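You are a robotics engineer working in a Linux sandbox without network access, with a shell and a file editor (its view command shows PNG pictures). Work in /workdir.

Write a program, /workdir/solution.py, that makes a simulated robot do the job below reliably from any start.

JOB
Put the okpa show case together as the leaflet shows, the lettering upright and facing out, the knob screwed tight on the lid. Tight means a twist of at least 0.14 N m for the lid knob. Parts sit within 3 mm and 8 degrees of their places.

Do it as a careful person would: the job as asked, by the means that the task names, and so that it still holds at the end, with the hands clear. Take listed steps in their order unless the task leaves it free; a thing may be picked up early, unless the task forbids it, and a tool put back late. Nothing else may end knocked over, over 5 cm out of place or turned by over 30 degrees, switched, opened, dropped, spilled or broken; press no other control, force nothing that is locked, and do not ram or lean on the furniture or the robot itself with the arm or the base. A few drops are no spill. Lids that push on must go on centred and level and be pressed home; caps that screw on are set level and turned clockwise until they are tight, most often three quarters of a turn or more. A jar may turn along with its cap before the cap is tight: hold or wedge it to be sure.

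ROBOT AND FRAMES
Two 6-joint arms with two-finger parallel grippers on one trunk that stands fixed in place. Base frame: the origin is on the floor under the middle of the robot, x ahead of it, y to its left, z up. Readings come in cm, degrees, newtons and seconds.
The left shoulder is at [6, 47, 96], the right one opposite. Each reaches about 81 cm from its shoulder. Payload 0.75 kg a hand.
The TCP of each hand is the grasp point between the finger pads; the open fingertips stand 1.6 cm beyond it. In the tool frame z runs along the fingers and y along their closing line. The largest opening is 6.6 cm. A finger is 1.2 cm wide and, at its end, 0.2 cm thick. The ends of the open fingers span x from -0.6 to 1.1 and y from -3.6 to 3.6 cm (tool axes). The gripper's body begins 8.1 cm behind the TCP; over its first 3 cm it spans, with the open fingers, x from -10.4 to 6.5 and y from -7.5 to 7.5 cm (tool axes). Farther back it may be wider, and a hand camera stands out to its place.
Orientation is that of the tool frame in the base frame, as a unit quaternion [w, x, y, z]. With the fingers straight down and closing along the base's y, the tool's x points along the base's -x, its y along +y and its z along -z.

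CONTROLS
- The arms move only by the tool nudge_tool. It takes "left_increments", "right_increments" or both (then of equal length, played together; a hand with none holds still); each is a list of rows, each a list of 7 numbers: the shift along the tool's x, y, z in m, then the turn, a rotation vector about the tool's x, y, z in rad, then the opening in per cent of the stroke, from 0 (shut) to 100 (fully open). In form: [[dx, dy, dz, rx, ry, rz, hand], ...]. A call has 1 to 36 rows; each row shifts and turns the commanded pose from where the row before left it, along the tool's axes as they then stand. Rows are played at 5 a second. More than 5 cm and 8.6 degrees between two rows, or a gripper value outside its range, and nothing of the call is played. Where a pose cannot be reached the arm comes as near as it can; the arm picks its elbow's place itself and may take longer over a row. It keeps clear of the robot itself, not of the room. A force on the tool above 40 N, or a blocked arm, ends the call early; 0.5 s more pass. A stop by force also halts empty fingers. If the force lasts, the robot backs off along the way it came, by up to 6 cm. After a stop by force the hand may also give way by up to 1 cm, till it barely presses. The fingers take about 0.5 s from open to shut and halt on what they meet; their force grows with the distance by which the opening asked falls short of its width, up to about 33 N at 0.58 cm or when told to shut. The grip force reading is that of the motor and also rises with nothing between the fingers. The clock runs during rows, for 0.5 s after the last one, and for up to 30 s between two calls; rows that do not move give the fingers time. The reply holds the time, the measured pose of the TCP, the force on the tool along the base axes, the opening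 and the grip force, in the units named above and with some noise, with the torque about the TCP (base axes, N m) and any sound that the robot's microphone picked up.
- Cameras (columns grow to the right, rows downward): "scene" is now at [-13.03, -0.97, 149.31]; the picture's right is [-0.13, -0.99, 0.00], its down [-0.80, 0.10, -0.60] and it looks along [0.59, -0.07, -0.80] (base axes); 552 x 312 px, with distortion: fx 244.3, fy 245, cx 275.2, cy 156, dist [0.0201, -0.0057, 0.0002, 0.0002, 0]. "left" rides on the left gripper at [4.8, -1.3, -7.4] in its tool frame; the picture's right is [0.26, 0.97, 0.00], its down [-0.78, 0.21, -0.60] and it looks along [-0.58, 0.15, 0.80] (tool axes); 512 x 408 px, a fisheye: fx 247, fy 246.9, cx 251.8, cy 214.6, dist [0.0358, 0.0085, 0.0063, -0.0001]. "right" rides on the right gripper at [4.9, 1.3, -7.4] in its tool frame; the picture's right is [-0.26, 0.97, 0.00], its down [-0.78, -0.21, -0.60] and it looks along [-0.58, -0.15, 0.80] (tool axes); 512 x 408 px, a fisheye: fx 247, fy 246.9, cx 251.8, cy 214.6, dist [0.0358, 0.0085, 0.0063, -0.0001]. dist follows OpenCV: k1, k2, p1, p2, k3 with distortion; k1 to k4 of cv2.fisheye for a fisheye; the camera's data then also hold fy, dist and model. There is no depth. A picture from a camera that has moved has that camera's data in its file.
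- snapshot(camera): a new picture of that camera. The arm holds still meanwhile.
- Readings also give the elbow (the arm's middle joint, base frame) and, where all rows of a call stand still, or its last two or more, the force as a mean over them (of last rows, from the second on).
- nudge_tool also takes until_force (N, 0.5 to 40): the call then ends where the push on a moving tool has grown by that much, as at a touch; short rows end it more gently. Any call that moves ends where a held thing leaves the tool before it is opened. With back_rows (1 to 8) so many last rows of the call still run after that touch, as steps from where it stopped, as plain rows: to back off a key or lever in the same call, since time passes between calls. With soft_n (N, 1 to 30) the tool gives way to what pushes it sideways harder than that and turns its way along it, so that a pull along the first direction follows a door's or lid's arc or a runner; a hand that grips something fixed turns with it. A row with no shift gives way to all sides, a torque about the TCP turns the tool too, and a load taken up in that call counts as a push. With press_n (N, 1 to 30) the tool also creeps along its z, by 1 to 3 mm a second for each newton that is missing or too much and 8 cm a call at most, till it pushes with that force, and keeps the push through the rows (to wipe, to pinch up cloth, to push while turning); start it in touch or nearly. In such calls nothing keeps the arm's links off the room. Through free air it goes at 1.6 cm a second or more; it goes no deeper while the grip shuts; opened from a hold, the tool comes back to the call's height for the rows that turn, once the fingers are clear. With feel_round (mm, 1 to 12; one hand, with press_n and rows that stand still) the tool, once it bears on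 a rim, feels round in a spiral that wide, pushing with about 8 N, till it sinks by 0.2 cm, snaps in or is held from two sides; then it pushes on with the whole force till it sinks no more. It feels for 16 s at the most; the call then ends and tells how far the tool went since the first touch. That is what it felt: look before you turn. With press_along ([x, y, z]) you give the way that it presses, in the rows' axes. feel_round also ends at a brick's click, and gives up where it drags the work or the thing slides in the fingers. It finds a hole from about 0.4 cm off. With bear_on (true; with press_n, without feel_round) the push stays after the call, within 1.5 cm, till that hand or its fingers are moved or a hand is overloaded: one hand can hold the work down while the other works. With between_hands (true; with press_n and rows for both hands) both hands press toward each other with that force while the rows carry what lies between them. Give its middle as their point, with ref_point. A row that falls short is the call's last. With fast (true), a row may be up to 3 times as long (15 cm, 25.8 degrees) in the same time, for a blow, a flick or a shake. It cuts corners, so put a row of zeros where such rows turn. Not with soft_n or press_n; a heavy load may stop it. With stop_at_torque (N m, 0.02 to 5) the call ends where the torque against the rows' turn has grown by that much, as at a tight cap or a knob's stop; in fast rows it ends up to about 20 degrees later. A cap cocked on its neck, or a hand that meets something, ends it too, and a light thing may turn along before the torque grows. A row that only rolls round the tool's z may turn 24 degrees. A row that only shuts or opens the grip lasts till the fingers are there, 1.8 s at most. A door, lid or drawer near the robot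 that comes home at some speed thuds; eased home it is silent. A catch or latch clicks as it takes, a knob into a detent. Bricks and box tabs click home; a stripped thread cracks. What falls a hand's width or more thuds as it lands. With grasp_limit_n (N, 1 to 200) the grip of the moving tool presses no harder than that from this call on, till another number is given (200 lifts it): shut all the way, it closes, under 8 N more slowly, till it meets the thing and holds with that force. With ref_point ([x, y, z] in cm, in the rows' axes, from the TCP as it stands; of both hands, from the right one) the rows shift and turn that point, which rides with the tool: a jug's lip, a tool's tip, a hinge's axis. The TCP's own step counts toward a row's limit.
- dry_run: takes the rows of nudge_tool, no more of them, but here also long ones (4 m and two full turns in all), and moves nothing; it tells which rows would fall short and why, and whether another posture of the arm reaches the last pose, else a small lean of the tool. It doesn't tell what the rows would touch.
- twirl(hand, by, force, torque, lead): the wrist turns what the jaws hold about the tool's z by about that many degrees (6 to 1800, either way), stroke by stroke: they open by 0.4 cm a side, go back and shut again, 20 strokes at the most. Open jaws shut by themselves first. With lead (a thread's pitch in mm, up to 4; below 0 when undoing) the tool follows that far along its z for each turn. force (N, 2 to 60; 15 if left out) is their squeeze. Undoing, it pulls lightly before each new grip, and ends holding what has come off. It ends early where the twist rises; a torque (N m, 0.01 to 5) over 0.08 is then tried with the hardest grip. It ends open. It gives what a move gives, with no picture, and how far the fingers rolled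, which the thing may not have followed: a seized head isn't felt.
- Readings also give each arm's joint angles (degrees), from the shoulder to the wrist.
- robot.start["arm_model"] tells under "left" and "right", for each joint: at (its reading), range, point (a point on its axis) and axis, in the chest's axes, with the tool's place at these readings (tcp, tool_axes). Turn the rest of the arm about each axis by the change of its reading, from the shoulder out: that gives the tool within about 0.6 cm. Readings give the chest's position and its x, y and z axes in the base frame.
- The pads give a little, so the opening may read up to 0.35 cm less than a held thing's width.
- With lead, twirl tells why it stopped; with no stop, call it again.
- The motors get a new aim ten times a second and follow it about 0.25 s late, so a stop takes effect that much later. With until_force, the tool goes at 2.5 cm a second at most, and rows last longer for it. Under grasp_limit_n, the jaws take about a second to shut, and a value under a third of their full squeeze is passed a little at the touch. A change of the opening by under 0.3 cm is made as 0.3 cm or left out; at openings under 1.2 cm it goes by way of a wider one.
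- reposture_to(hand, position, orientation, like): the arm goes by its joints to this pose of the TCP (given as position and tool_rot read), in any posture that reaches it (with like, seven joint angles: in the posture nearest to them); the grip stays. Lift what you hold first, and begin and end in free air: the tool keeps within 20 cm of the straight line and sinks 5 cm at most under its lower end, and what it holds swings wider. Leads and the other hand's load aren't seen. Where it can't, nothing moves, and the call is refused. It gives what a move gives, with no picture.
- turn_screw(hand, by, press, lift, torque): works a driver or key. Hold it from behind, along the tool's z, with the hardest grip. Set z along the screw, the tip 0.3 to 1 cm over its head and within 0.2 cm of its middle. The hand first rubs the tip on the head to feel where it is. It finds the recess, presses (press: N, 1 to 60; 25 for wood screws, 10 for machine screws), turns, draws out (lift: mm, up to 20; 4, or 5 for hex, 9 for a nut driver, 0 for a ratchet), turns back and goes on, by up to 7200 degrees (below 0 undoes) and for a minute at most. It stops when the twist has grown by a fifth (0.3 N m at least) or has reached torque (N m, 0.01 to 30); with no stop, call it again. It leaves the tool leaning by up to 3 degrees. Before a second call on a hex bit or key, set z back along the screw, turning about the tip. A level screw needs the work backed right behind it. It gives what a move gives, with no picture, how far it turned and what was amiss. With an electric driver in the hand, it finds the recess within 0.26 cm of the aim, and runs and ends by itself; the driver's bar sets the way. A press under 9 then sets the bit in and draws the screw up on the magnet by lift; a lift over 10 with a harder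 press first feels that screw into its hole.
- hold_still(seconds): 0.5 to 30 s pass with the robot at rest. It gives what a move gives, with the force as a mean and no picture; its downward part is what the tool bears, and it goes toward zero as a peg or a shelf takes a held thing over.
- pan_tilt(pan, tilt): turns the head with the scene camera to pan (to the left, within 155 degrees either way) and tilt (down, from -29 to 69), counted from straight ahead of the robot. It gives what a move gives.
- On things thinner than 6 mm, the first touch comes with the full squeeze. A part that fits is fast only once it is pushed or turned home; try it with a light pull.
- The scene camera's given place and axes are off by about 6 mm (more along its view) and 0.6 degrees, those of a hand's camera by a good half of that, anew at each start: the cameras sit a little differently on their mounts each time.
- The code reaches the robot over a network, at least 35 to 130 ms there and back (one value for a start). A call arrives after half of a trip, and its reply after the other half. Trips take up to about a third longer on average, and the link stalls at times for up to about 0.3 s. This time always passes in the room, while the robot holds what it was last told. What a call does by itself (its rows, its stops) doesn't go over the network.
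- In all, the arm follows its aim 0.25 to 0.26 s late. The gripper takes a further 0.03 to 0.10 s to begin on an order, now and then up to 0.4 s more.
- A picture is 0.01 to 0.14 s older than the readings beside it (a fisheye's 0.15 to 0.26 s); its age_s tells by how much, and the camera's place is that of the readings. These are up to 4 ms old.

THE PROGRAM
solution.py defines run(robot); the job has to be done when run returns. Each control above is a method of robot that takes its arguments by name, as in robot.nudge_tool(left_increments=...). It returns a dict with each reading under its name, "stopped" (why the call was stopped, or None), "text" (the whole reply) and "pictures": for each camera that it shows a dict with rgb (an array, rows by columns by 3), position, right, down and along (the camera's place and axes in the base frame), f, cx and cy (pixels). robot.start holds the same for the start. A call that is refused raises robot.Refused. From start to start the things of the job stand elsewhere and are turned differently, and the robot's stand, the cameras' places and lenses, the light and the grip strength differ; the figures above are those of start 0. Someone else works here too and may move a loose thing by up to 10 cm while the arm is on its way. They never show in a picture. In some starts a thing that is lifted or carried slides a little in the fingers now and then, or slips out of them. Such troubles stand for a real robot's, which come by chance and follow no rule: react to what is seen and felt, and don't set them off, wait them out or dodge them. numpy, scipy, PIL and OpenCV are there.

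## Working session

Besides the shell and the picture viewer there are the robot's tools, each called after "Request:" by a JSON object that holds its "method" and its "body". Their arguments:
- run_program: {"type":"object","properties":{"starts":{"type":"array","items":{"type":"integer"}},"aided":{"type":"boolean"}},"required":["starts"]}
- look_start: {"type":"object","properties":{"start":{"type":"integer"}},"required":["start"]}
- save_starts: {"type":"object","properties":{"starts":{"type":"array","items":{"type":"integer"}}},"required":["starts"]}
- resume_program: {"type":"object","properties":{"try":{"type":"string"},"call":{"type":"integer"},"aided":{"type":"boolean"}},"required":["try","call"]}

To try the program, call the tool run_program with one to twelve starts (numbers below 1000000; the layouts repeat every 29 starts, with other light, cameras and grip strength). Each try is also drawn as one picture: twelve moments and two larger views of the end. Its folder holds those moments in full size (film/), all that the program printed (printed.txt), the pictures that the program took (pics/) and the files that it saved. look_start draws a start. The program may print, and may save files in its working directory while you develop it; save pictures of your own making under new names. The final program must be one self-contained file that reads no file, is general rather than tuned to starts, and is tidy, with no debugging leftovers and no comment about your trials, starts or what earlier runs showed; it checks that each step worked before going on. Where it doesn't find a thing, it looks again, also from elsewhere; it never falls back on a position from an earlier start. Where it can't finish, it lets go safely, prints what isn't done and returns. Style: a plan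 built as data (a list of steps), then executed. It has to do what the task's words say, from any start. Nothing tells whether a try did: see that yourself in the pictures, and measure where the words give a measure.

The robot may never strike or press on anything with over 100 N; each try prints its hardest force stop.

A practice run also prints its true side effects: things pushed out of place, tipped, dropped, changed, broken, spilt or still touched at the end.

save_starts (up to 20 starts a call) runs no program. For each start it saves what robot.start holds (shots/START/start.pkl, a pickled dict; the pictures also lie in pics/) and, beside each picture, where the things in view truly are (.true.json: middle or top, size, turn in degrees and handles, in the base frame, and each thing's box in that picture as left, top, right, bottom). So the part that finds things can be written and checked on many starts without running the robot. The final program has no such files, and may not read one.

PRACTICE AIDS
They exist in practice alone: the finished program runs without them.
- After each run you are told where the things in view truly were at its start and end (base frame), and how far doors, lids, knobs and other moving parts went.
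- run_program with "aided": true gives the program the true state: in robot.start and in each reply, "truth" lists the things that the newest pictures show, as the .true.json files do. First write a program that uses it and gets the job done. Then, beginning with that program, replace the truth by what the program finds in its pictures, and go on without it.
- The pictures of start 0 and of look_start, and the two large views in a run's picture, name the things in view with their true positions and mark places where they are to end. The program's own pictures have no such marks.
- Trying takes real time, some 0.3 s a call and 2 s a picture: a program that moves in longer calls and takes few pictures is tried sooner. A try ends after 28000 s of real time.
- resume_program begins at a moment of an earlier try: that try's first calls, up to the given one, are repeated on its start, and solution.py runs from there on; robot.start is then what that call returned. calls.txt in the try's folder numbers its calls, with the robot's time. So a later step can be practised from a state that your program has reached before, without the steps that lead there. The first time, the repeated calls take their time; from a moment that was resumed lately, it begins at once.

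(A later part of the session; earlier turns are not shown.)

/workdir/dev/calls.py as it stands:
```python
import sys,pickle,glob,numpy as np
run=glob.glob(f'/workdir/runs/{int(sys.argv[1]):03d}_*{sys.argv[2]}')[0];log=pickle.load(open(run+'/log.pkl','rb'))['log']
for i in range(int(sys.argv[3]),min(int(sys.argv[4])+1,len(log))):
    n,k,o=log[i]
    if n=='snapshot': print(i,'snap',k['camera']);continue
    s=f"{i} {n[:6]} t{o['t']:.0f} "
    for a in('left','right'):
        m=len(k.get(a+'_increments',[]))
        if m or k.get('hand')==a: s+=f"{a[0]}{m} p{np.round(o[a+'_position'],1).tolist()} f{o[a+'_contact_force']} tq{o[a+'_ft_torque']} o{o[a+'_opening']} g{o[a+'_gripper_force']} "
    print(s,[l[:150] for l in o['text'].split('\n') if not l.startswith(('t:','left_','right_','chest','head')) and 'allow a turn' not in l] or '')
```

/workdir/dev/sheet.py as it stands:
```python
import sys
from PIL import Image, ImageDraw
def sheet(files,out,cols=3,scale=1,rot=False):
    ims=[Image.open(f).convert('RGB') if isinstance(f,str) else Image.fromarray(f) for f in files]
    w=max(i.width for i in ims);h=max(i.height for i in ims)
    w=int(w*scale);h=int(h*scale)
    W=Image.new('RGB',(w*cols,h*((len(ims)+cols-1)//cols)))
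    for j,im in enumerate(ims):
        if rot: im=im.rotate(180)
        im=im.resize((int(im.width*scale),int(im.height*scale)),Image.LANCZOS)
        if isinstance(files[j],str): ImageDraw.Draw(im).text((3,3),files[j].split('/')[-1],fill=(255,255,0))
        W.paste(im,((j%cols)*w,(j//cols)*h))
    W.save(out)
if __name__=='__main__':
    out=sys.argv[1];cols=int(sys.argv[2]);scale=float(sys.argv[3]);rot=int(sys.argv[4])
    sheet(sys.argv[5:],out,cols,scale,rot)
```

```bash
cd /workdir && for f in dev/common.py dev/tail.py dev/z1.py dev/off.py dev/snap.py dev/exp.sh dev/v1.py dev/m5.py dev/s1.py; do echo "=== $f"; cat $f; done; ls runs | tail -30
```

```text
=== dev/common.py
def truths(o):
    out=[]
    for t in o.get('truth') or []:
        if 'size' in t and not any(u['name']==t['name'] and u['centre']==t['centre'] for u in out): out.append(t)
    return out
def aided_things(r):
    w=r.world;T=truths(r.link.start);table=Thing(w,'table',None,shift(0,0,74),spread(.001,.001,.05,.01,.01,.01))
    out={}
    def add(n,t,sh,yaw=0): out[n]=Thing(w,n,table,flat(*t['centre'][:2],t['foot_top_z'][0]-74,t['yaw']+yaw),spread(.05,.05,.05,.05,.05,.4),sh)
    g=lambda n:[t for t in T if t['name']==n]
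    for n,k,sh in(('plinth','show case plinth',plinth_shape()),('frame','top frame',frame_shape()),('lid','show case lid',lid_shape()),('knob','lid knob',knob_shape()),('front','lettered pane',pane_shape(LONG_PANE)),('back','long plain pane',pane_shape(LONG_PANE))):
        if g(k): add(n,g(k)[0],sh)
    for i,t in enumerate(sorted(g('corner post'),key=lambda t:t['centre'][1])): add(f'post{i}',t,post_shape())
    for i,t in enumerate(sorted(g('short pane'),key=lambda t:t['centre'][0])): add(f'short{i}',t,pane_shape(SHORT_PANE))
    out['table']=table
    return out
def jgo(r,arm,*tools):
    for t in tools: assert stretch(t,arm.side)<59.8,(stretch(t,arm.side),P6(t))
    r.follow({arm:paced([inverse(arm.read,arm.side)]+[arm.posture(t) for t in tools],arm.side)})
def at(x,y,z,az=0,tilt=0,roll=0): return shift(x,y,z)@pointing(az,tilt,roll)
def settle(r,arm,goal,n=3,tol=.12):
    for i in range(n):
        d=D6(goal,arm.pose)
        if np.linalg.norm(d[:3])<tol and np.linalg.norm(d[3:])<.6: break
        r.glide(arm,goal,.7)
    print('  settle',arm.name,i,D6(goal,arm.pose))
def r2(d): d=np.radians(d);return np.array([[np.cos(d),-np.sin(d)],[np.sin(d),np.cos(d)]])
def aided_init(j,T,tight=False):
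    g=lambda n:[t for t in T if t['name']==n];w=j.world;cov=spread(.1,.1,.02,.03,.03,.6)
    ps=sorted(g('corner post'),key=lambda t:t['centre'][1]);ya=ps[0]['yaw']
    L=np.mean([p['centre'][:2] for p in ps],0)-r2(ya)@[12.55,1.5];w.put(j.boards[0],j.table,flat(*L,0,ya),cov)
    p=g('lettered pane')[0];yb=p['yaw']+90;R=np.array(p['centre'][:2])-r2(yb)@[3.6,0];w.put(j.boards[1],j.table,flat(*R,0,yb),cov)
    for n,x in(('show case plinth',j.plinth),('top frame',j.frame),('show case lid',j.lid),('lid knob',j.knob)):
        t=g(n)[0];w.put(x,j.table,flat(*t['centre'][:2],t['foot_top_z'][0]-74,t['yaw']),cov)
    w.put(j.leaflet,j.table,flat((L[0]+R[0])/2+21,(L[1]+R[1])/2,0,0),cov)
def describe(t):
    if t is None: return 'NONE'
    def gs(h):
        g=h.grasp;return '%s tilt %.0f%s at %s c%.1f%s'%(h.arm.name[0],np.degrees(np.arccos(-g[2,2].clip(-1,1))),'^' if g[2,0]>.01 else '',np.round(g[:3,3],1),h.cost,' drop %.0f'%h.drop if h.drop else '')
    return '%-13s cost %.1f seat %s | '%(t.part.name,t.cost,np.round(t.seat[:2,3],1))+gs(t.pick)+(' c%.1f d%.0f'%(t.place.cost,t.place.drop) if t.relay is None else ' => '+gs(t.place)+' via %s'%np.round(P6(t.relay)[[0,1,5]]))
def tr(link,part):
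    T=[u for u in truths(link.last) if part.name.split()[-1] in u['name'] and 'board' not in u['name']]
    T=sorted(T,key=lambda u:np.linalg.norm(np.array(u['centre'][:2])-part.pose[:2,3]))[:1]
    return [{k:v for k,v in u.items() if k not in('box','size')} for u in T]
def errs(j,T):
    out='';g=lambda n:[t for t in T if t['name']==n]
    for x,n,dy in((j.boards[0],'post board',90),(j.boards[1],'pane board',90),(j.plinth,'show case plinth',0),(j.frame,'top frame',0),(j.lid,'show case lid',0),(j.knob,'lid knob',None)):
        if not x.present: out+=' %s:LOST'%n.split()[-1][:3];continue
        if not g(n): continue
        t=g(n)[0];d=np.linalg.norm(x.pose[:2,3]-t['centre'][:2]);a=0 if dy is None else wrap(heading(x.pose)-t['yaw']-dy,180)
        out+=' %s %.1f,%.0f%s'%(n.replace('show case ','')[:3],d,a,' BAD' if d>2.5 or abs(a)>6 else '')
    return out
=== dev/tail.py


# ---- development harness
import pickle, time, os, traceback
np.set_printoptions(precision=2, suppress=True, linewidth=190)
class Logged:
    def __init__(s, r):
        s.r = r; s.start = r.start; s.Refused = r.Refused; s.log = [('start', {}, r.start)]; s.truth = {}; s.note(r.start)
    def note(s, o):
        s.last = o
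        for t in o.get('truth') or []: pass
    def __getattr__(s, n):
        def f(**k):
            o = getattr(s.r, n)(**k); s.log.append((n, k, o)); s.note(o)
            odd = [l for l in o['text'].split('\n') if not l.startswith(('t:', 'left_', 'right_', 'chest', 'head')) and 'allow a turn' not in l]
            if odd and n != 'snapshot' and VERBOSE: print('  !!', len(s.log) - 1, n, o['stopped'], odd)
            return o
        return f
VERBOSE = True
SEEN = []
def _seen(self, picture, camera, thing, result):
    n = len(LINK.log) - 1
    if result is None:
        SEEN.append((n, camera.name, thing.name, None, None, False)); return
    SEEN.append((n, camera.name, thing.name, picture.project(apply(inv(result.camera), result.probe.point)), result.found, result.good))
    if VERBOSE > 1 or not result.good: print('   see', n, camera.name[0], thing.name, '%.2f %d' % (result.share, result.found.sum()), result.good)
def _jumped(self, camera, thing, jump, best):
    print('   wide', len(LINK.log) - 1, camera.name[0], thing.name, 'same' if jump is thing.local else 'JUMP', '%.2f' % best.share, D6(thing.pose, camera.pose @ inv(best.camera)))
World.seen, World.jumped = _seen, _jumped
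def P6(m):
    return np.r_[m[:3, 3], Rotation.from_matrix(m[:3, :3]).as_euler('ZYX', degrees=True)[::-1]]
def D6(a, b):
    c = log(inv(a) @ b); return np.r_[c[:3], np.degrees(c[3:])]
def S6(c):
    return np.sqrt(np.diag(c)) * [1, 1, 1, 57.3, 57.3, 57.3]
import builtins
_F = []
def print(*a, **k):
    if _F: builtins.print(*a, file=_F[0], flush=True)
    else: builtins.print(*a, **k)
_run = run
def run(robot):
    global LINK
    _F.append(open('dev.txt', 'w'))
    LINK = Logged(robot)
    try: globals().get('main', _run)(LINK)
    except Exception as e: print(traceback.format_exc()); builtins.print(len(LINK.log) - 1, repr(e)[:150])
    finally: pickle.dump(dict(log=LINK.log, seen=SEEN), open('log.pkl', 'wb'))
def done(job, step):
    print('DONE', len(LINK.log) - 1, step.task, 'cpu %.0f' % time.process_time())
    for p in job.parts:
        if p.seat is not None and not hasattr(p, 'told'): p.told = 1; print('  truth', tr(LINK, p), P6(p.pose))
    checkpoint(job)
def troubled(job, step, trouble):
    print('TROUBLE', len(LINK.log) - 1, [f.name for f in traceback.extract_tb(trouble.__traceback__)][1:])
    builtins.print(len(LINK.log) - 1, step.task[:22], '-', str(trouble)[:70])
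    checkpoint(job)

import sys, io, types
class _U(pickle.Unpickler):
    def find_class(s, m, n): return globals()[n] if m == 'sol' else super().find_class(m, n)
def checkpoint(j):
    mod = sys.modules.setdefault('sol', types.ModuleType('sol'))
    for n, c in list(globals().items()):
        if isinstance(c, type) and c.__module__ in (__name__, 'sol'): c.__module__ = 'sol'; setattr(mod, n, c)
    link, j.link = j.link, None
    n = len(link.log) - 1 + getattr(j, 'base_call', 0)
    pickle.dump(j, open(f'state{n}.pkl', 'wb')); j.link = link
    pass
def restore(link, blob, n):
    import base64, zlib
    j = _U(io.BytesIO(zlib.decompress(base64.b85decode(blob)))).load(); j.link = link; j.base_call = n
    return j
=== dev/z1.py
def arm_drops(job, kinds):
    rng = np.random.default_rng(int(abs(job.left.read[0, 3]) * 1000))
    follow, job_dropped = Robot.follow, []
    def dropping(self, paths):
        arm, postures = next(iter(paths.items()))
        stack = [f.name for f in traceback.extract_stack()]
        if arm.held and 'drive' in stack and 'set_back' not in stack and 'watch' not in stack and arm.held.name in kinds and not hasattr(arm.held, 'dropped') and len(postures) > 6:
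            arm.held.dropped = True
            k = int(rng.uniform(0.15, 0.95) * len(postures)); aims = arm.aims(postures)
            self.play({arm: aims[:k]})
            print('DROP', len(LINK.log), arm.held.name, P6(arm.held.pose))
            arm.grip = 100 * (arm.held.kind.width + 1.0) / STROKE; self.play({arm: aims[k:k + 3]})
            arm.grip = 0.0; self.play({arm: [arm.aim] * 4})
            self.snapshot(None)
            print('  lies', [(t['name'], t['centre'], t['yaw'], t['tilt']) for t in truths(LINK.last) if arm.held.name.split()[-1] in t['name'] and 'board' not in t['name']])
            raise Trouble('dropped for practice')
        return follow(self, paths)
    Robot.follow = dropping
def main(link):
    job = Assembler(link)
    arm_drops(job, ('post', 'top frame', 'lid', 'knob'))
    steps = [s for s in plan(job) if 'pane' not in s.task and 'tight' not in s.task]
    for s in steps: s.attempts = min(s.attempts, 5)
    while steps and execute(job, steps[0]): steps.pop(0)
    builtins.print('left', [s.task for s in steps][:1])
=== dev/off.py
"""offline helpers: exec the development build and walk a log"""
import glob,pickle,sys,os
os.chdir('/workdir');sys.path.insert(0,'/workdir/dev')
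_src=''.join(open(f).read() for f in sorted(glob.glob('src/c*.py'))+['dev/common.py','dev/tail.py'])
open('/tmp/lib.py','w').write(_src);sys.path.insert(0,'/tmp')
import lib
from lib import *
from builtins import print
from sheet import sheet
def load(run):
    return pickle.load(open(glob.glob(f'/workdir/runs/{int(run):03d}_*')[0]+'/log.pkl','rb'))['log']
class Fake:
    Refused=Exception
    def __init__(s,start): s.start=start;s.log=[0]
def offline(log):
    lib.LINK=Fake(log[0][2]);lib.VERBOSE=0;World.seen=World.jumped=lambda *a:None
    return Robot(lib.LINK)
def overlay(pic,C,shape,solids=(),scale=2,box=None,col=(0,255,0),img=None,spacing=3):
    if img is None: img=cv2.resize(pic.rgb.astype(np.uint8),None,fx=scale,fy=scale,interpolation=cv2.INTER_CUBIC)
    p=probes(shape,C,pic,solids,spacing)
    if p is not None:
        for u in (pic.project(apply(inv(C),p.point))+.5)*scale-.5: cv2.circle(img,(int(u[0]+.5),int(u[1]+.5)),0 if scale<3 else 1,col,-1)
    return img
def dims(make,d,views,its=8,sd=.15,verbose=True):
    """views: (picture, C, cov, other solids)"""
    d=np.array(d,float);d0=d.copy()
    for it in range(its):
        H=np.eye(len(d))/sd**2;g=-(d-d0)/sd**2;sh=make(d);st=[];out=[]
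        for pic,C,cov,sol in views:
            so=sol+[box_planes(*b) for b in sh.screens]
            m=match(pic,sh,C,cov,so)
            if m is None or m.found.sum()<10: out.append(None);continue
            out.append(m);p=m.probe;px,n,offs,G,L=scan(pic,m.camera,p,3);e,q=nearest_edges(offs,G,L)
            t=np.array([np.linalg.norm(x-sh.edges[k].start)/np.linalg.norm(sh.edges[k].end-sh.edges[k].start) for x,k in zip(p.point,p.edge)])
            def pr(s,x):
                P=np.array([s.edges[k].start*(1-u)+s.edges[k].end*u for k,u in zip(p.edge,t)]);return (pic.project(apply(inv(m.camera@exp(x)),P))*n).sum(1)
            b=pr(sh,np.zeros(6));Jd=np.array([pr(make(d+1e-4*v),np.zeros(6))-b for v in np.eye(len(d))]).T/1e-4;Jc=np.array([pr(sh,1e-5*v)-b for v in np.eye(6)]).T/1e-5
            w=np.minimum(1,8/np.bincount(p.edge)[p.edge])*q**2/(1+(e/(1.5 if it<3 else .7))**2)**2/.3**2;pri=np.linalg.inv(cov)
            Hc=Jc.T@(Jc*w[:,None])+pri;Xc=Jc.T@(Jd*w[:,None])
            H+=Jd.T@(Jd*w[:,None])-Xc.T@np.linalg.solve(Hc,Xc);g+=Jd.T@(w*e)-Xc.T@np.linalg.solve(Hc,Jc.T@(w*e)-pri@log(inv(C)@m.camera))
            st.append((m.share,np.sqrt(np.mean(e[m.found]**2))))
        d=d+np.linalg.solve(H,g)
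        if verbose and it in(0,its-2,its-1): print(np.round(d,3).tolist(),np.mean(st,0),len(st))
    print(' sd',np.round(np.sqrt(np.diag(np.linalg.inv(H))),3).tolist());return d,out

_logs={}
def state(run,n):
    """job, and the log of that run"""
    import io
    j=lib._U(open(f'/workdir/runs/{run}/state{n}.pkl','rb')).load()
    if run not in _logs: _logs[run]=pickle.load(open(f'/workdir/runs/{run}/log.pkl','rb'))['log']
    lib.LINK=j.link=Fake(_logs[run][0][2]);return j,_logs[run]
def picture_at(log,n):
    while log[n][0]!='snapshot': n-=1
    c=log[n][1]['camera'];return Picture(log[n][2]['pictures'][c]),c
=== dev/snap.py
"""snap.py RUNDIR n... : exact replay with the run's own solution.py; saves state{n}.pkl (with job.move) and /tmp/m_RUN.pkl"""
import sys,glob,pickle,os,types
os.chdir('/workdir');run=sys.argv[1];want=set(map(int,sys.argv[2:]))
code=open(f'runs/{run}/solution.py').read()
m=types.ModuleType('lib');sys.modules['lib']=m;exec(compile(code,'lib','exec'),m.__dict__)
LOG=pickle.load(open(f'runs/{run}/log.pkl','rb'))['log']
class End(BaseException): pass
class Ref(Exception): pass
cp=m.checkpoint
class L:
    Refused=Ref;start=LOG[0][2];n=0
    def __getattr__(s,name):
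        def f(**k):
            if L.n in want:
                fr=sys._getframe();job=mv=None
                while fr:
                    job=fr.f_locals.get('job',job);mv=mv or fr.f_locals.get('move') if isinstance(fr.f_locals.get('move'),m.Transfer) else mv;fr=fr.f_back
                job.move=mv;d=os.getcwd();os.chdir(f'/workdir/runs/{run}');pickle.dump=pd;cp(job);pickle.dump=lambda *a:None;os.chdir(d)
            L.n+=1
            if L.n>=len(LOG) or LOG[L.n][0]!=name or (want and L.n>max(want)): raise End()
            return LOG[L.n][2]
        return f
REC=[];old=m.World.measure;om=m.match;cur={}
def measure(self,picture,camera,thing,local,slack=0.0):
    cur.update(name=thing.name,held=isinstance(thing.parent,m.Arm),own=thing.parent is camera.parent,wide=not isinstance(slack,float),same=local is thing.local,parent=thing.parent.name,pose=thing.pose,why=[f.name for f in m.traceback.extract_stack()][-8:-3]);return old(self,picture,camera,thing,local,slack)
def match(picture,shape,guess,cov,solids):
    r=om(picture,shape,guess,cov,solids)
    if r is not None and cur['same']:
        n=L.n
        while LOG[n][0]!='snapshot': n-=1
        REC.append(dict(cur,n=n,cam=LOG[n][1]['camera'],edges=len(shape.edges),guess=guess,cov=cov,solids=solids,camera=r.camera,share=r.share,good=r.good,count=r.found.sum()))
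    return r
m.World.measure=measure;m.match=match;m.checkpoint=lambda j:None
os.makedirs('/tmp/rp_'+run,exist_ok=True);os.chdir('/tmp/rp_'+run);pd=pickle.dump;pickle.dump=lambda *a:None
try: m.run(L())
except End: pass
if not want: pd(REC,open(f'/tmp/m_{run}.pkl','wb'))
print(run,L.n,len(LOG),len(REC))
=== dev/exp.sh
#!/bin/bash
# exp.sh RUNDIR CALL EXP: development build that starts from a saved state
cd /workdir
python3 - "$1" "$2" <<'P' > /tmp/blob.py
import sys,zlib,base64
print('BLOB=%r;CALL=%s'%(base64.b85encode(zlib.compress(open(f'runs/{sys.argv[1]}/state{sys.argv[2]}.pkl','rb').read())),sys.argv[2]))
P
./build.sh /tmp/blob.py $3
=== dev/v1.py
import sys;sys.path.insert(0,'/workdir/dev')
from off import *
ims=[]
for spec in sys.argv[2:]:
    run,n=spec.split(':');log=pickle.load(open(f'runs/{run}/log.pkl','rb'))['log'];pic,c=picture_at(log,int(n))
    im=cv2.resize(pic.rgb.astype(np.uint8),None,fx=1.5,fy=1.5,interpolation=cv2.INTER_CUBIC);cv2.putText(im,spec,(4,14),0,.5,(255,255,0));ims.append(im)
k=int(sys.argv[1]);h=max(i.shape[0] for i in ims);w=max(i.shape[1] for i in ims);ims=[np.pad(i,((0,h-i.shape[0]),(0,w-i.shape[1]),(0,0))) for i in ims];ims+=[ims[0]*0]*(-len(ims)%k)
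cv2.imwrite('pics/a.png',np.vstack([np.hstack(ims[i:i+k]) for i in range(0,len(ims),k)])[...,::-1])
=== dev/m5.py
import sys;sys.path.insert(0,'/workdir/dev')
from off import *
ims=[];D=[]
for run in sys.argv[1:]:
    R=pickle.load(open(f'/tmp/m_{run}.pkl','rb'));log=pickle.load(open(f'runs/{run}/log.pkl','rb'))['log']
    for r in [r for r in R if r['name']=='post' and not r['wide'] and r['good'] and r['share']>.8]:
        pic,_=picture_at(log,r['n']);eye=r['camera'][:3,3]
        for k in range(4):
            T=turn('z',90*k);ys=np.linspace(-1.3,1.3,53);zs=np.linspace(1,14.5,55);P=apply(T,grid([1.0],ys,zs))
            e=apply(inv(T),eye)
            cosine=(e[0]-1)/np.hypot(e[0]-1,e[1])
            if cosine<.35: continue
            px=pic.project(apply(inv(r['camera']),P));ok=(pic.contains(px)&~hidden(P,eye,r['solids'])).reshape(53,55)
            if ok.all(0).sum()<12: continue
            c=pic.colours(px.reshape(53,55,2));D.append((k<2,c,ok,cosine,np.linalg.norm(np.diff(px.reshape(53,55,2),axis=0),axis=2).mean()*20))
pickle.dump(D,open('/tmp/faces.pkl','wb'));print(len(D))
rng=np.random.default_rng(0);rows=[]
for g in(True,False):
    S=[d for d in D if d[0]==g];S=[S[i] for i in rng.choice(len(S),42,replace=False)]
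    T=[np.pad((d[1]*(.3+.7*d[2][...,None])).transpose(1,0,2),((2,2),(2,2),(0,0))) for d in S];rows+=[np.hstack(T[i:i+14]) for i in(0,14,28)]
cv2.imwrite('pics/a.png',cv2.resize(np.vstack(rows).clip(0,255).astype(np.uint8)[...,::-1],None,fx=2,fy=2))
=== dev/s1.py
import pickle,glob,numpy as np,re
np.set_printoptions(precision=1,suppress=True,linewidth=200)
for f in sorted(glob.glob('runs/0[01]*/log.pkl')):
    try: log=pickle.load(open(f,'rb'))['log']
    except Exception as e: continue
    for n,(c,k,o) in enumerate(log):
        if o.get('stopped') and re.search('left the|slip|leaves|no longer|lost',o['stopped']+''):
            side='left' if 'left_increments' in k else 'right'
            # grasp moment
            m=n-1
            while m>0 and not (log[m][0]=='nudge_tool' and side+'_increments' in log[m][1] and log[m][1][side+'_increments'][0][6]>0): m-=1
            g=log[m+1][2]
            while side+'_position' not in g: m+=1;g=log[m+1][2]
            print(f[5:-8],n,o['stopped'][:60],'| width',g[side+'_opening'],'grasp at',g[side+'_position'],'now',o[side+'_position'],'dt %.1f'%(o['t']-g['t']),'calls',n-m-1,'rows',len(k[side+'_increments']), re.findall('heard.*',o['text']))
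013_start3
013_start8
014_start19
014_start21
014_start26
014_start8
015_start19
016_start19
017_start0
017_start1
017_start12
017_start14
017_start17
017_start2
017_start26
017_start27
017_start3
017_start4
017_start5
017_start7
018_start27
019_start27
020_start27
021_start27
022_start1
022_start11
022_start3
022_start5
022_start7
022_start9
```

```bash
cd /workdir && for s in 1 11 3 5 7 9; do echo "=== $s"; grep -E "DROP|lies|TROUBLE|trace|DONE|^post|stand post" runs/022_start$s/dev.txt | cut -c1-260 | head -16; done; ls runs/022_start1; cat dev/lv.py
```

```text
=== 1
DONE 13 find the parts cpu 6
DONE 29 draw the plinth within reach cpu 9
post          cost 5.5 seat [11.5 -8. ] | l tilt 60^ at [-0.9  0.   8. ] c0.4 => r tilt 10 at [ 0.   0.  12.3] c0.2 via [  30.   -9. -120.]
DROP 43 post [  45.86   -4.65   88.81   50.19   52.65 -144.07]
  lies [('corner post', [55.3, 31.5, 82.6], 85.0, 0), ('corner post', [54.8, 25.5, 82.6], -95.0, 0), ('corner post', [54.2, 19.6, 82.6], 175.0, 0), ('corner post', [39.9, 0.8, 77.7], 178.0, 92)]
stand post 1 in the plinth: dropped for practice
TROUBLE 45 ['fit', 'carry_out', 'hand_over', 'travel', 'drive', 'dropping']
  trace [ 38.5    1.2    2.65   0.     0.   100.3 ] 0.90
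post          cost 5.6 seat [11.5 -8. ] | l tilt 70 at [0.  0.9 7.8] c0.4 => r tilt 10 at [ 0.   0.  12.3] c0.0 via [ 30.  -9. -40.]
stand post 1 in the plinth: the post is not placed as it seemed
TROUBLE 55 ['fit', 'carry_out', 'fetch', 'grab', 'approach']
post          cost 1.7 seat [11.5 -8. ] | r tilt 40 at [ 0.   0.  12.3] c0.6 c0.0 d0
stand post 1 in the plinth: row 1 steps farther than a row can; nothing moved
TROUBLE 82 ['fit', 'carry_out', 'insert', 'enter', 'glide', 'dropping', 'follow', 'play', 'f', 'call', '_answer']
post          cost 0.0 seat [11.5 -8. ] | r tilt 40 at [ 0.   0.2 12.2] c0.0 c0.0 d0
stand post 1 in the plinth: row 1 steps farther than a row can; nothing moved
=== 11
DONE 13 find the parts cpu 6
DONE 29 draw the plinth within reach cpu 9
post          cost 1.3 seat [11.5  8. ] | l tilt 40 at [ 0.   0.  12.3] c0.0 c0.2 d0
DROP 43 post [ 72.81  34.13  96.18 -34.38 -13.63  94.61]
  lies [('corner post', [79.6, 25.4, 75.3], 93.0, 90), ('corner post', [58.9, 40.8, 82.6], -85.0, 0), ('corner post', [59.5, 34.8, 82.6], -175.0, 0), ('corner post', [60.0, 28.8, 82.6], 5.0, 0)]
stand post 1 in the plinth: dropped for practice
TROUBLE 45 ['fit', 'carry_out', 'bring', 'travel', 'drive', 'dropping']
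  trace [62.7 54.   0.   0.   0.  38.2] 0.57
stand post 1 in the plinth: the post is not where it was
TROUBLE 53 ['fit', 'examine', 'miss']
  trace [62.7 54.   0.   0.   0.  36.4] 0.56
stand post 1 in the plinth: the post is not where it was
TROUBLE 61 ['fit', 'examine', 'miss']
  trace [62.7 54.   0.   0.   0.  36.4] 0.56
stand post 1 in the plinth: the post is not where it was
TROUBLE 69 ['fit', 'examine', 'miss']
=== 3
DONE 13 find the parts cpu 6
DONE 29 draw the plinth within reach cpu 9
post          cost 5.0 seat [11.5 -8. ] | l tilt 60^ at [ 0.9 -0.   8. ] c0.1 => r tilt 10 at [ 0.   0.  12.3] c0.0 via [30. -9. 60.]
DROP 43 post [ 35.07   5.21  82.26  -8.55 -47.12   6.03]
  lies [('corner post', [55.2, 31.3, 82.6], 95.0, 0), ('corner post', [55.8, 25.3, 82.6], -85.0, 0), ('corner post', [26.8, 5.1, 75.6], -103.0, 97), ('corner post', [56.9, 13.3, 82.6], 5.0, 0)]
stand post 1 in the plinth: dropped for practice
TROUBLE 45 ['fit', 'carry_out', 'hand_over', 'travel', 'drive', 'dropping']
  trace [ 28.5   5.    0.    0.    0.  166.5] 0.81
post          cost 5.0 seat [11.5 -8. ] | l tilt 60^ at [-0.9  0.   8. ] c0.0 => r tilt 10 at [ 0.   0.  12.3] c0.1 via [  30.   -9. -120.]
DROP 64 post [ 50.35   2.11  85.1  -39.88  71.39  89.69]
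  lies [('corner post', [55.2, 31.3, 82.6], 95.0, 0), ('corner post', [55.8, 25.3, 82.6], -85.0, 0), ('corner post', [26.8, 5.1, 75.6], -103.0, 97), ('corner post', [41.1, 12.5, 77.1], 57.0, 99)]
stand post 1 in the plinth: dropped for practice
TROUBLE 66 ['fit', 'carry_out', 'hand_over', 'travel', 'drive', 'dropping']
  trace [40.   10.    2.68  0.    0.    1.4 ] 0.82
stand post 1 in the plinth: the post is not where it was
TROUBLE 74 ['fit', 'examine', 'miss']
=== 5
DONE 13 find the parts cpu 6
TROUBLE 25 ['draw_plinth']
TROUBLE 44 ['draw_plinth']
DONE 62 draw the plinth within reach cpu 14
post          cost 2.7 seat [11.5 -8. ] | l tilt 50 at [ 0.   0.  12.3] c0.8 c0.2 d0
DROP 76 post [ 70.58  35.19  99.45 -19.53   8.86 167.2 ]
  lies [('corner post', [58.2, 40.8, 82.6], 90.0, 0), ('corner post', [58.2, 34.8, 82.6], -90.0, 0), ('corner post', [65.8, 44.4, 75.0], 177.0, 90), ('corner post', [58.3, 22.8, 82.6], 0.0, 0)]
stand post 1 in the plinth: dropped for practice
TROUBLE 78 ['fit', 'carry_out', 'bring', 'travel', 'drive', 'dropping']
  trace [64.7 53.2  0.   0.   0.  37. ] 0.81
stand post 1 in the plinth: the post is not where it was
TROUBLE 86 ['fit', 'examine', 'miss']
  trace [64.5 53.2  0.   0.   0.  37.3] 0.81
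stand post 1 in the plinth: the post is not where it was
TROUBLE 94 ['fit', 'examine', 'miss']
  trace [64.5 53.2  0.   0.   0.  37.3] 0.81
=== 7
DONE 13 find the parts cpu 6
DONE 29 draw the plinth within reach cpu 9
post          cost 5.9 seat [11.5 -8. ] | l tilt 60^ at [ 0.9 -0.   8. ] c0.9 => r tilt 10 at [ 0.   0.  12.3] c0.1 via [30. -9. 60.]
DROP 43 post [  69.33   34.82  118.92  138.34  -35.19 -129.15]
  lies [('corner post', [59.0, 42.5, 82.6], 98.0, 0), ('corner post', [59.9, 35.7, 82.7], -82.0, 8), ('corner post', [63.9, 40.7, 77.0], -83.0, 74), ('corner post', [61.4, 24.7, 82.6], 8.0, 0)]
stand post 1 in the plinth: dropped for practice
TROUBLE 45 ['fit', 'carry_out', 'hand_over', 'travel', 'drive', 'dropping']
  trace [62.6 41.8  0.9  0.   0.  36.2] 0.74
post          cost 7.0 seat [11.5 -8. ] | l tilt 50 at [-0.  -0.8 12.9] c0.5 => r tilt 60 at [0.  0.  7.5] c0.0 via [  37.   -9. -140.]
stand post 1 in the plinth: the post board is not where it was
TROUBLE 55 ['fit', 'carry_out', 'fetch', 'grab', 'approach', 'miss']
post          cost 7.1 seat [11.5 -8. ] | l tilt 50^ at [-0.  -0.8 12.9] c0.3 => r tilt 60 at [0.  0.  7.5] c0.0 via [  30.   -9. -140.]
stand post 1 in the plinth: the post board is not where it was
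TROUBLE 61 ['fit', 'carry_out', 'fetch', 'grab', 'approach', 'miss']
post          cost 7.2 seat [11.5 -8. ] | l tilt 30 at [ 0.   0.  12.3] c0.3 => r tilt 70 at [0.  0.  7.5] c0.8 via [  37.    0. -140.]
stand post 1 in the plinth: the post board is not where it was
=== 9
DONE 13 find the parts cpu 6
DONE 29 draw the plinth within reach cpu 9
post          cost 0.6 seat [11.5 -8. ] | l tilt 30 at [ 0.   0.  10.5] c0.0 c0.0 d0
DROP 43 post [ 64.91  15.54  91.27 -24.28  -2.24  90.55]
  lies [('corner post', [61.8, 6.7, 75.0], 170.0, 90), ('corner post', [55.3, 44.0, 82.6], -90.0, 0), ('corner post', [55.3, 38.0, 82.6], 180.0, 0), ('corner post', [55.3, 32.0, 82.6], 0.0, 0)]
stand post 1 in the plinth: dropped for practice
TROUBLE 45 ['fit', 'carry_out', 'bring', 'travel', 'drive', 'dropping']
  trace [59.7  6.2  0.   0.   0.  85.3] 0.93
post          cost 0.9 seat [11.5 -8. ] | l tilt 30 at [ 0.   0.  12.3] c0.3 c0.0 d0
DROP 64 post [ 53.38   6.13  80.29   0.65  -1.4  112.09]
  lies [('corner post', [61.8, 6.7, 75.0], 170.0, 90), ('corner post', [55.3, 44.0, 82.6], -90.0, 0), ('corner post', [53.7, 6.2, 81.7], 128.0, 0), ('corner post', [55.3, 32.0, 82.6], 0.0, 0)]
stand post 1 in the plinth: dropped for practice
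TROUBLE 66 ['fit', 'carry_out', 'bring', 'travel', 'drive', 'dropping']
  trace [58.3  9.3  0.   0.   0.  40.6] 0.90
stand post 1 in the plinth: the post is not where it was
TROUBLE 74 ['fit', 'examine', 'miss']
calls.txt
dev.txt
film
film.png
log.pkl
pics
printed.txt
solution.py
state13.pkl
state29.pkl
state45.pkl
state55.pkl
state82.pkl
state83.pkl
state84.pkl
"""lv.py RUN cols scale [-o] call[:x0,y0,x1,y1] ...  (hand pictures turned by 180)"""
import sys,pickle,cv2,numpy as np; sys.path.insert(0,'/workdir/dev')
from sheet import sheet
import glob
run=sys.argv[1]
if not run.startswith('runs'): run=glob.glob(f'/workdir/runs/{int(run):03d}_*')[0]
D=pickle.load(open(run+'/log.pkl','rb'));log=D['log']
args=sys.argv[4:];ov='-o' in args;args=[a for a in args if a!='-o']
if not args: print([(i,k['camera'][0]) for i,(n,k,o) in enumerate(log) if n=='snapshot']);sys.exit()
ims=[];sc=float(sys.argv[3])
for a in args:
    i,_,box=a.partition(':');i=int(i);n,k,o=log[i];cam=k['camera'];im=o['pictures'][cam]['rgb'].copy();H,W=im.shape[:2]
    if cam!='scene': im=im[::-1,::-1].copy()
    x0,y0,x1,y1=map(int,box.split(',')) if box else (0,0,W,H)
    s=sc if not box else sc*512/(x1-x0)
    im=cv2.resize(im[y0:y1,x0:x1],None,fx=s,fy=s,interpolation=cv2.INTER_CUBIC if s>1 else cv2.INTER_AREA)
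    if ov:
        for m,c,t,uv,f,good in D['seen']:
            if m==i and uv is not None:
                if cam!='scene': uv=np.array([W-1,H-1])-uv
                for u,g in zip((uv-[x0,y0]+.5)*s-.5,f): cv2.circle(im,(int(u[0]+.5),int(u[1]+.5)),1,((0,255,0) if good else (255,255,0)) if g else (255,0,0),-1)
    cv2.putText(im,f'{i}{cam[0]}',(3,14),0,.5,(255,255,0));ims.append(im)
sheet(ims,'/workdir/pics/a.png',int(sys.argv[2]),1)
```

```bash
cd /workdir && python3 dev/s1.py | cut -c1-220; ls runs | cut -c1-3 | uniq -c | tr '\n' ' '
```

```text
011_start12 50 stopped in row 11 (right hand): the held thing left the tool | width 1.93 grasp at [29.93, -10.01, 106.56] now [35.06, -16.43, 103.96] dt 7.4 calls 5 rows 31 ['heard: thud']
012_start14 104 stopped in row 8 (left hand): the held thing left the tool;  | width 1.91 grasp at [60.24, 33.2, 85.97] now [30.76, 2.73, 85.82] dt 27.4 calls 12 rows 9 []
012_start7 51 stopped in row 4 (right hand): the held thing left the tool; | width 1.93 grasp at [37.42, -9.19, 102.22] now [39.6, -10.36, 98.73] dt 6.4 calls 5 rows 36 ['heard: thud']
017_start0 267 stopped in row 15 (right hand): the held thing left the tool | width 0.22 grasp at [62.9, -33.13, 85.39] now [52.85, -5.6, 103.27] dt 7.2 calls 3 rows 27 ['heard: thud']
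017_start12 378 stopped in row 6 (left hand): the held thing left the tool;  | width 2.97 grasp at [45.21, 17.42, 76.91] now [45.2, 17.32, 79.56] dt 1.7 calls 1 rows 10 []
017_start7 244 stopped in row 10 (right hand): the held thing left the tool | width 0.22 grasp at [58.59, -35.96, 86.58] now [58.51, -36.01, 91.25] dt 2.4 calls 1 rows 13 []
      1 002       1 004       1 005       1 006       1 007       1 008       1 009       2 010       4 011      10 012       4 013       4 014       1 015       1 016      12 017       1 018       1 019       1 020       1 021       6 022 
```

```bash
cd /workdir && python3 dev/calls.py 22 start9 45 56 | cut -c1-150; python3 dev/v1.py 2 022_start9:49 022_start9:53 022_start1:49 022_start1:53 022_start3:49 022_start3:53
```

```text
45 snap scene
46 hold_s t79  
47 nudge_ t83 l16 p[29.9, 40.2, 106.0] f[1.7, -0.5, 1.1] tq[0.01, -0.01, -0.04] o0.0 g24.6  
48 snap scene
49 snap scene
50 nudge_ t88 r18 p[52.4, -0.6, 90.3] f[-4.3, -4.6, 0.0] tq[-0.04, 0.04, 0.03] o6.6 g0.0  
51 snap right
52 nudge_ t93 r12 p[46.9, 6.0, 86.7] f[-2.5, -5.5, 1.2] tq[0.02, 0.03, 0.01] o6.6 g0.1  
53 snap right
54 nudge_ t101 l11 p[51.4, 38.1, 93.5] f[-3.6, 0.4, -0.1] tq[0.01, 0.04, 0.02] o3.8 g0.1  
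55 snap left
56 nudge_ t103 l6 p[54.0, 37.9, 89.5] f[-2.9, 0.5, 0.3] tq[-0.01, 0.03, -0.01] o3.8 g0.1  
```

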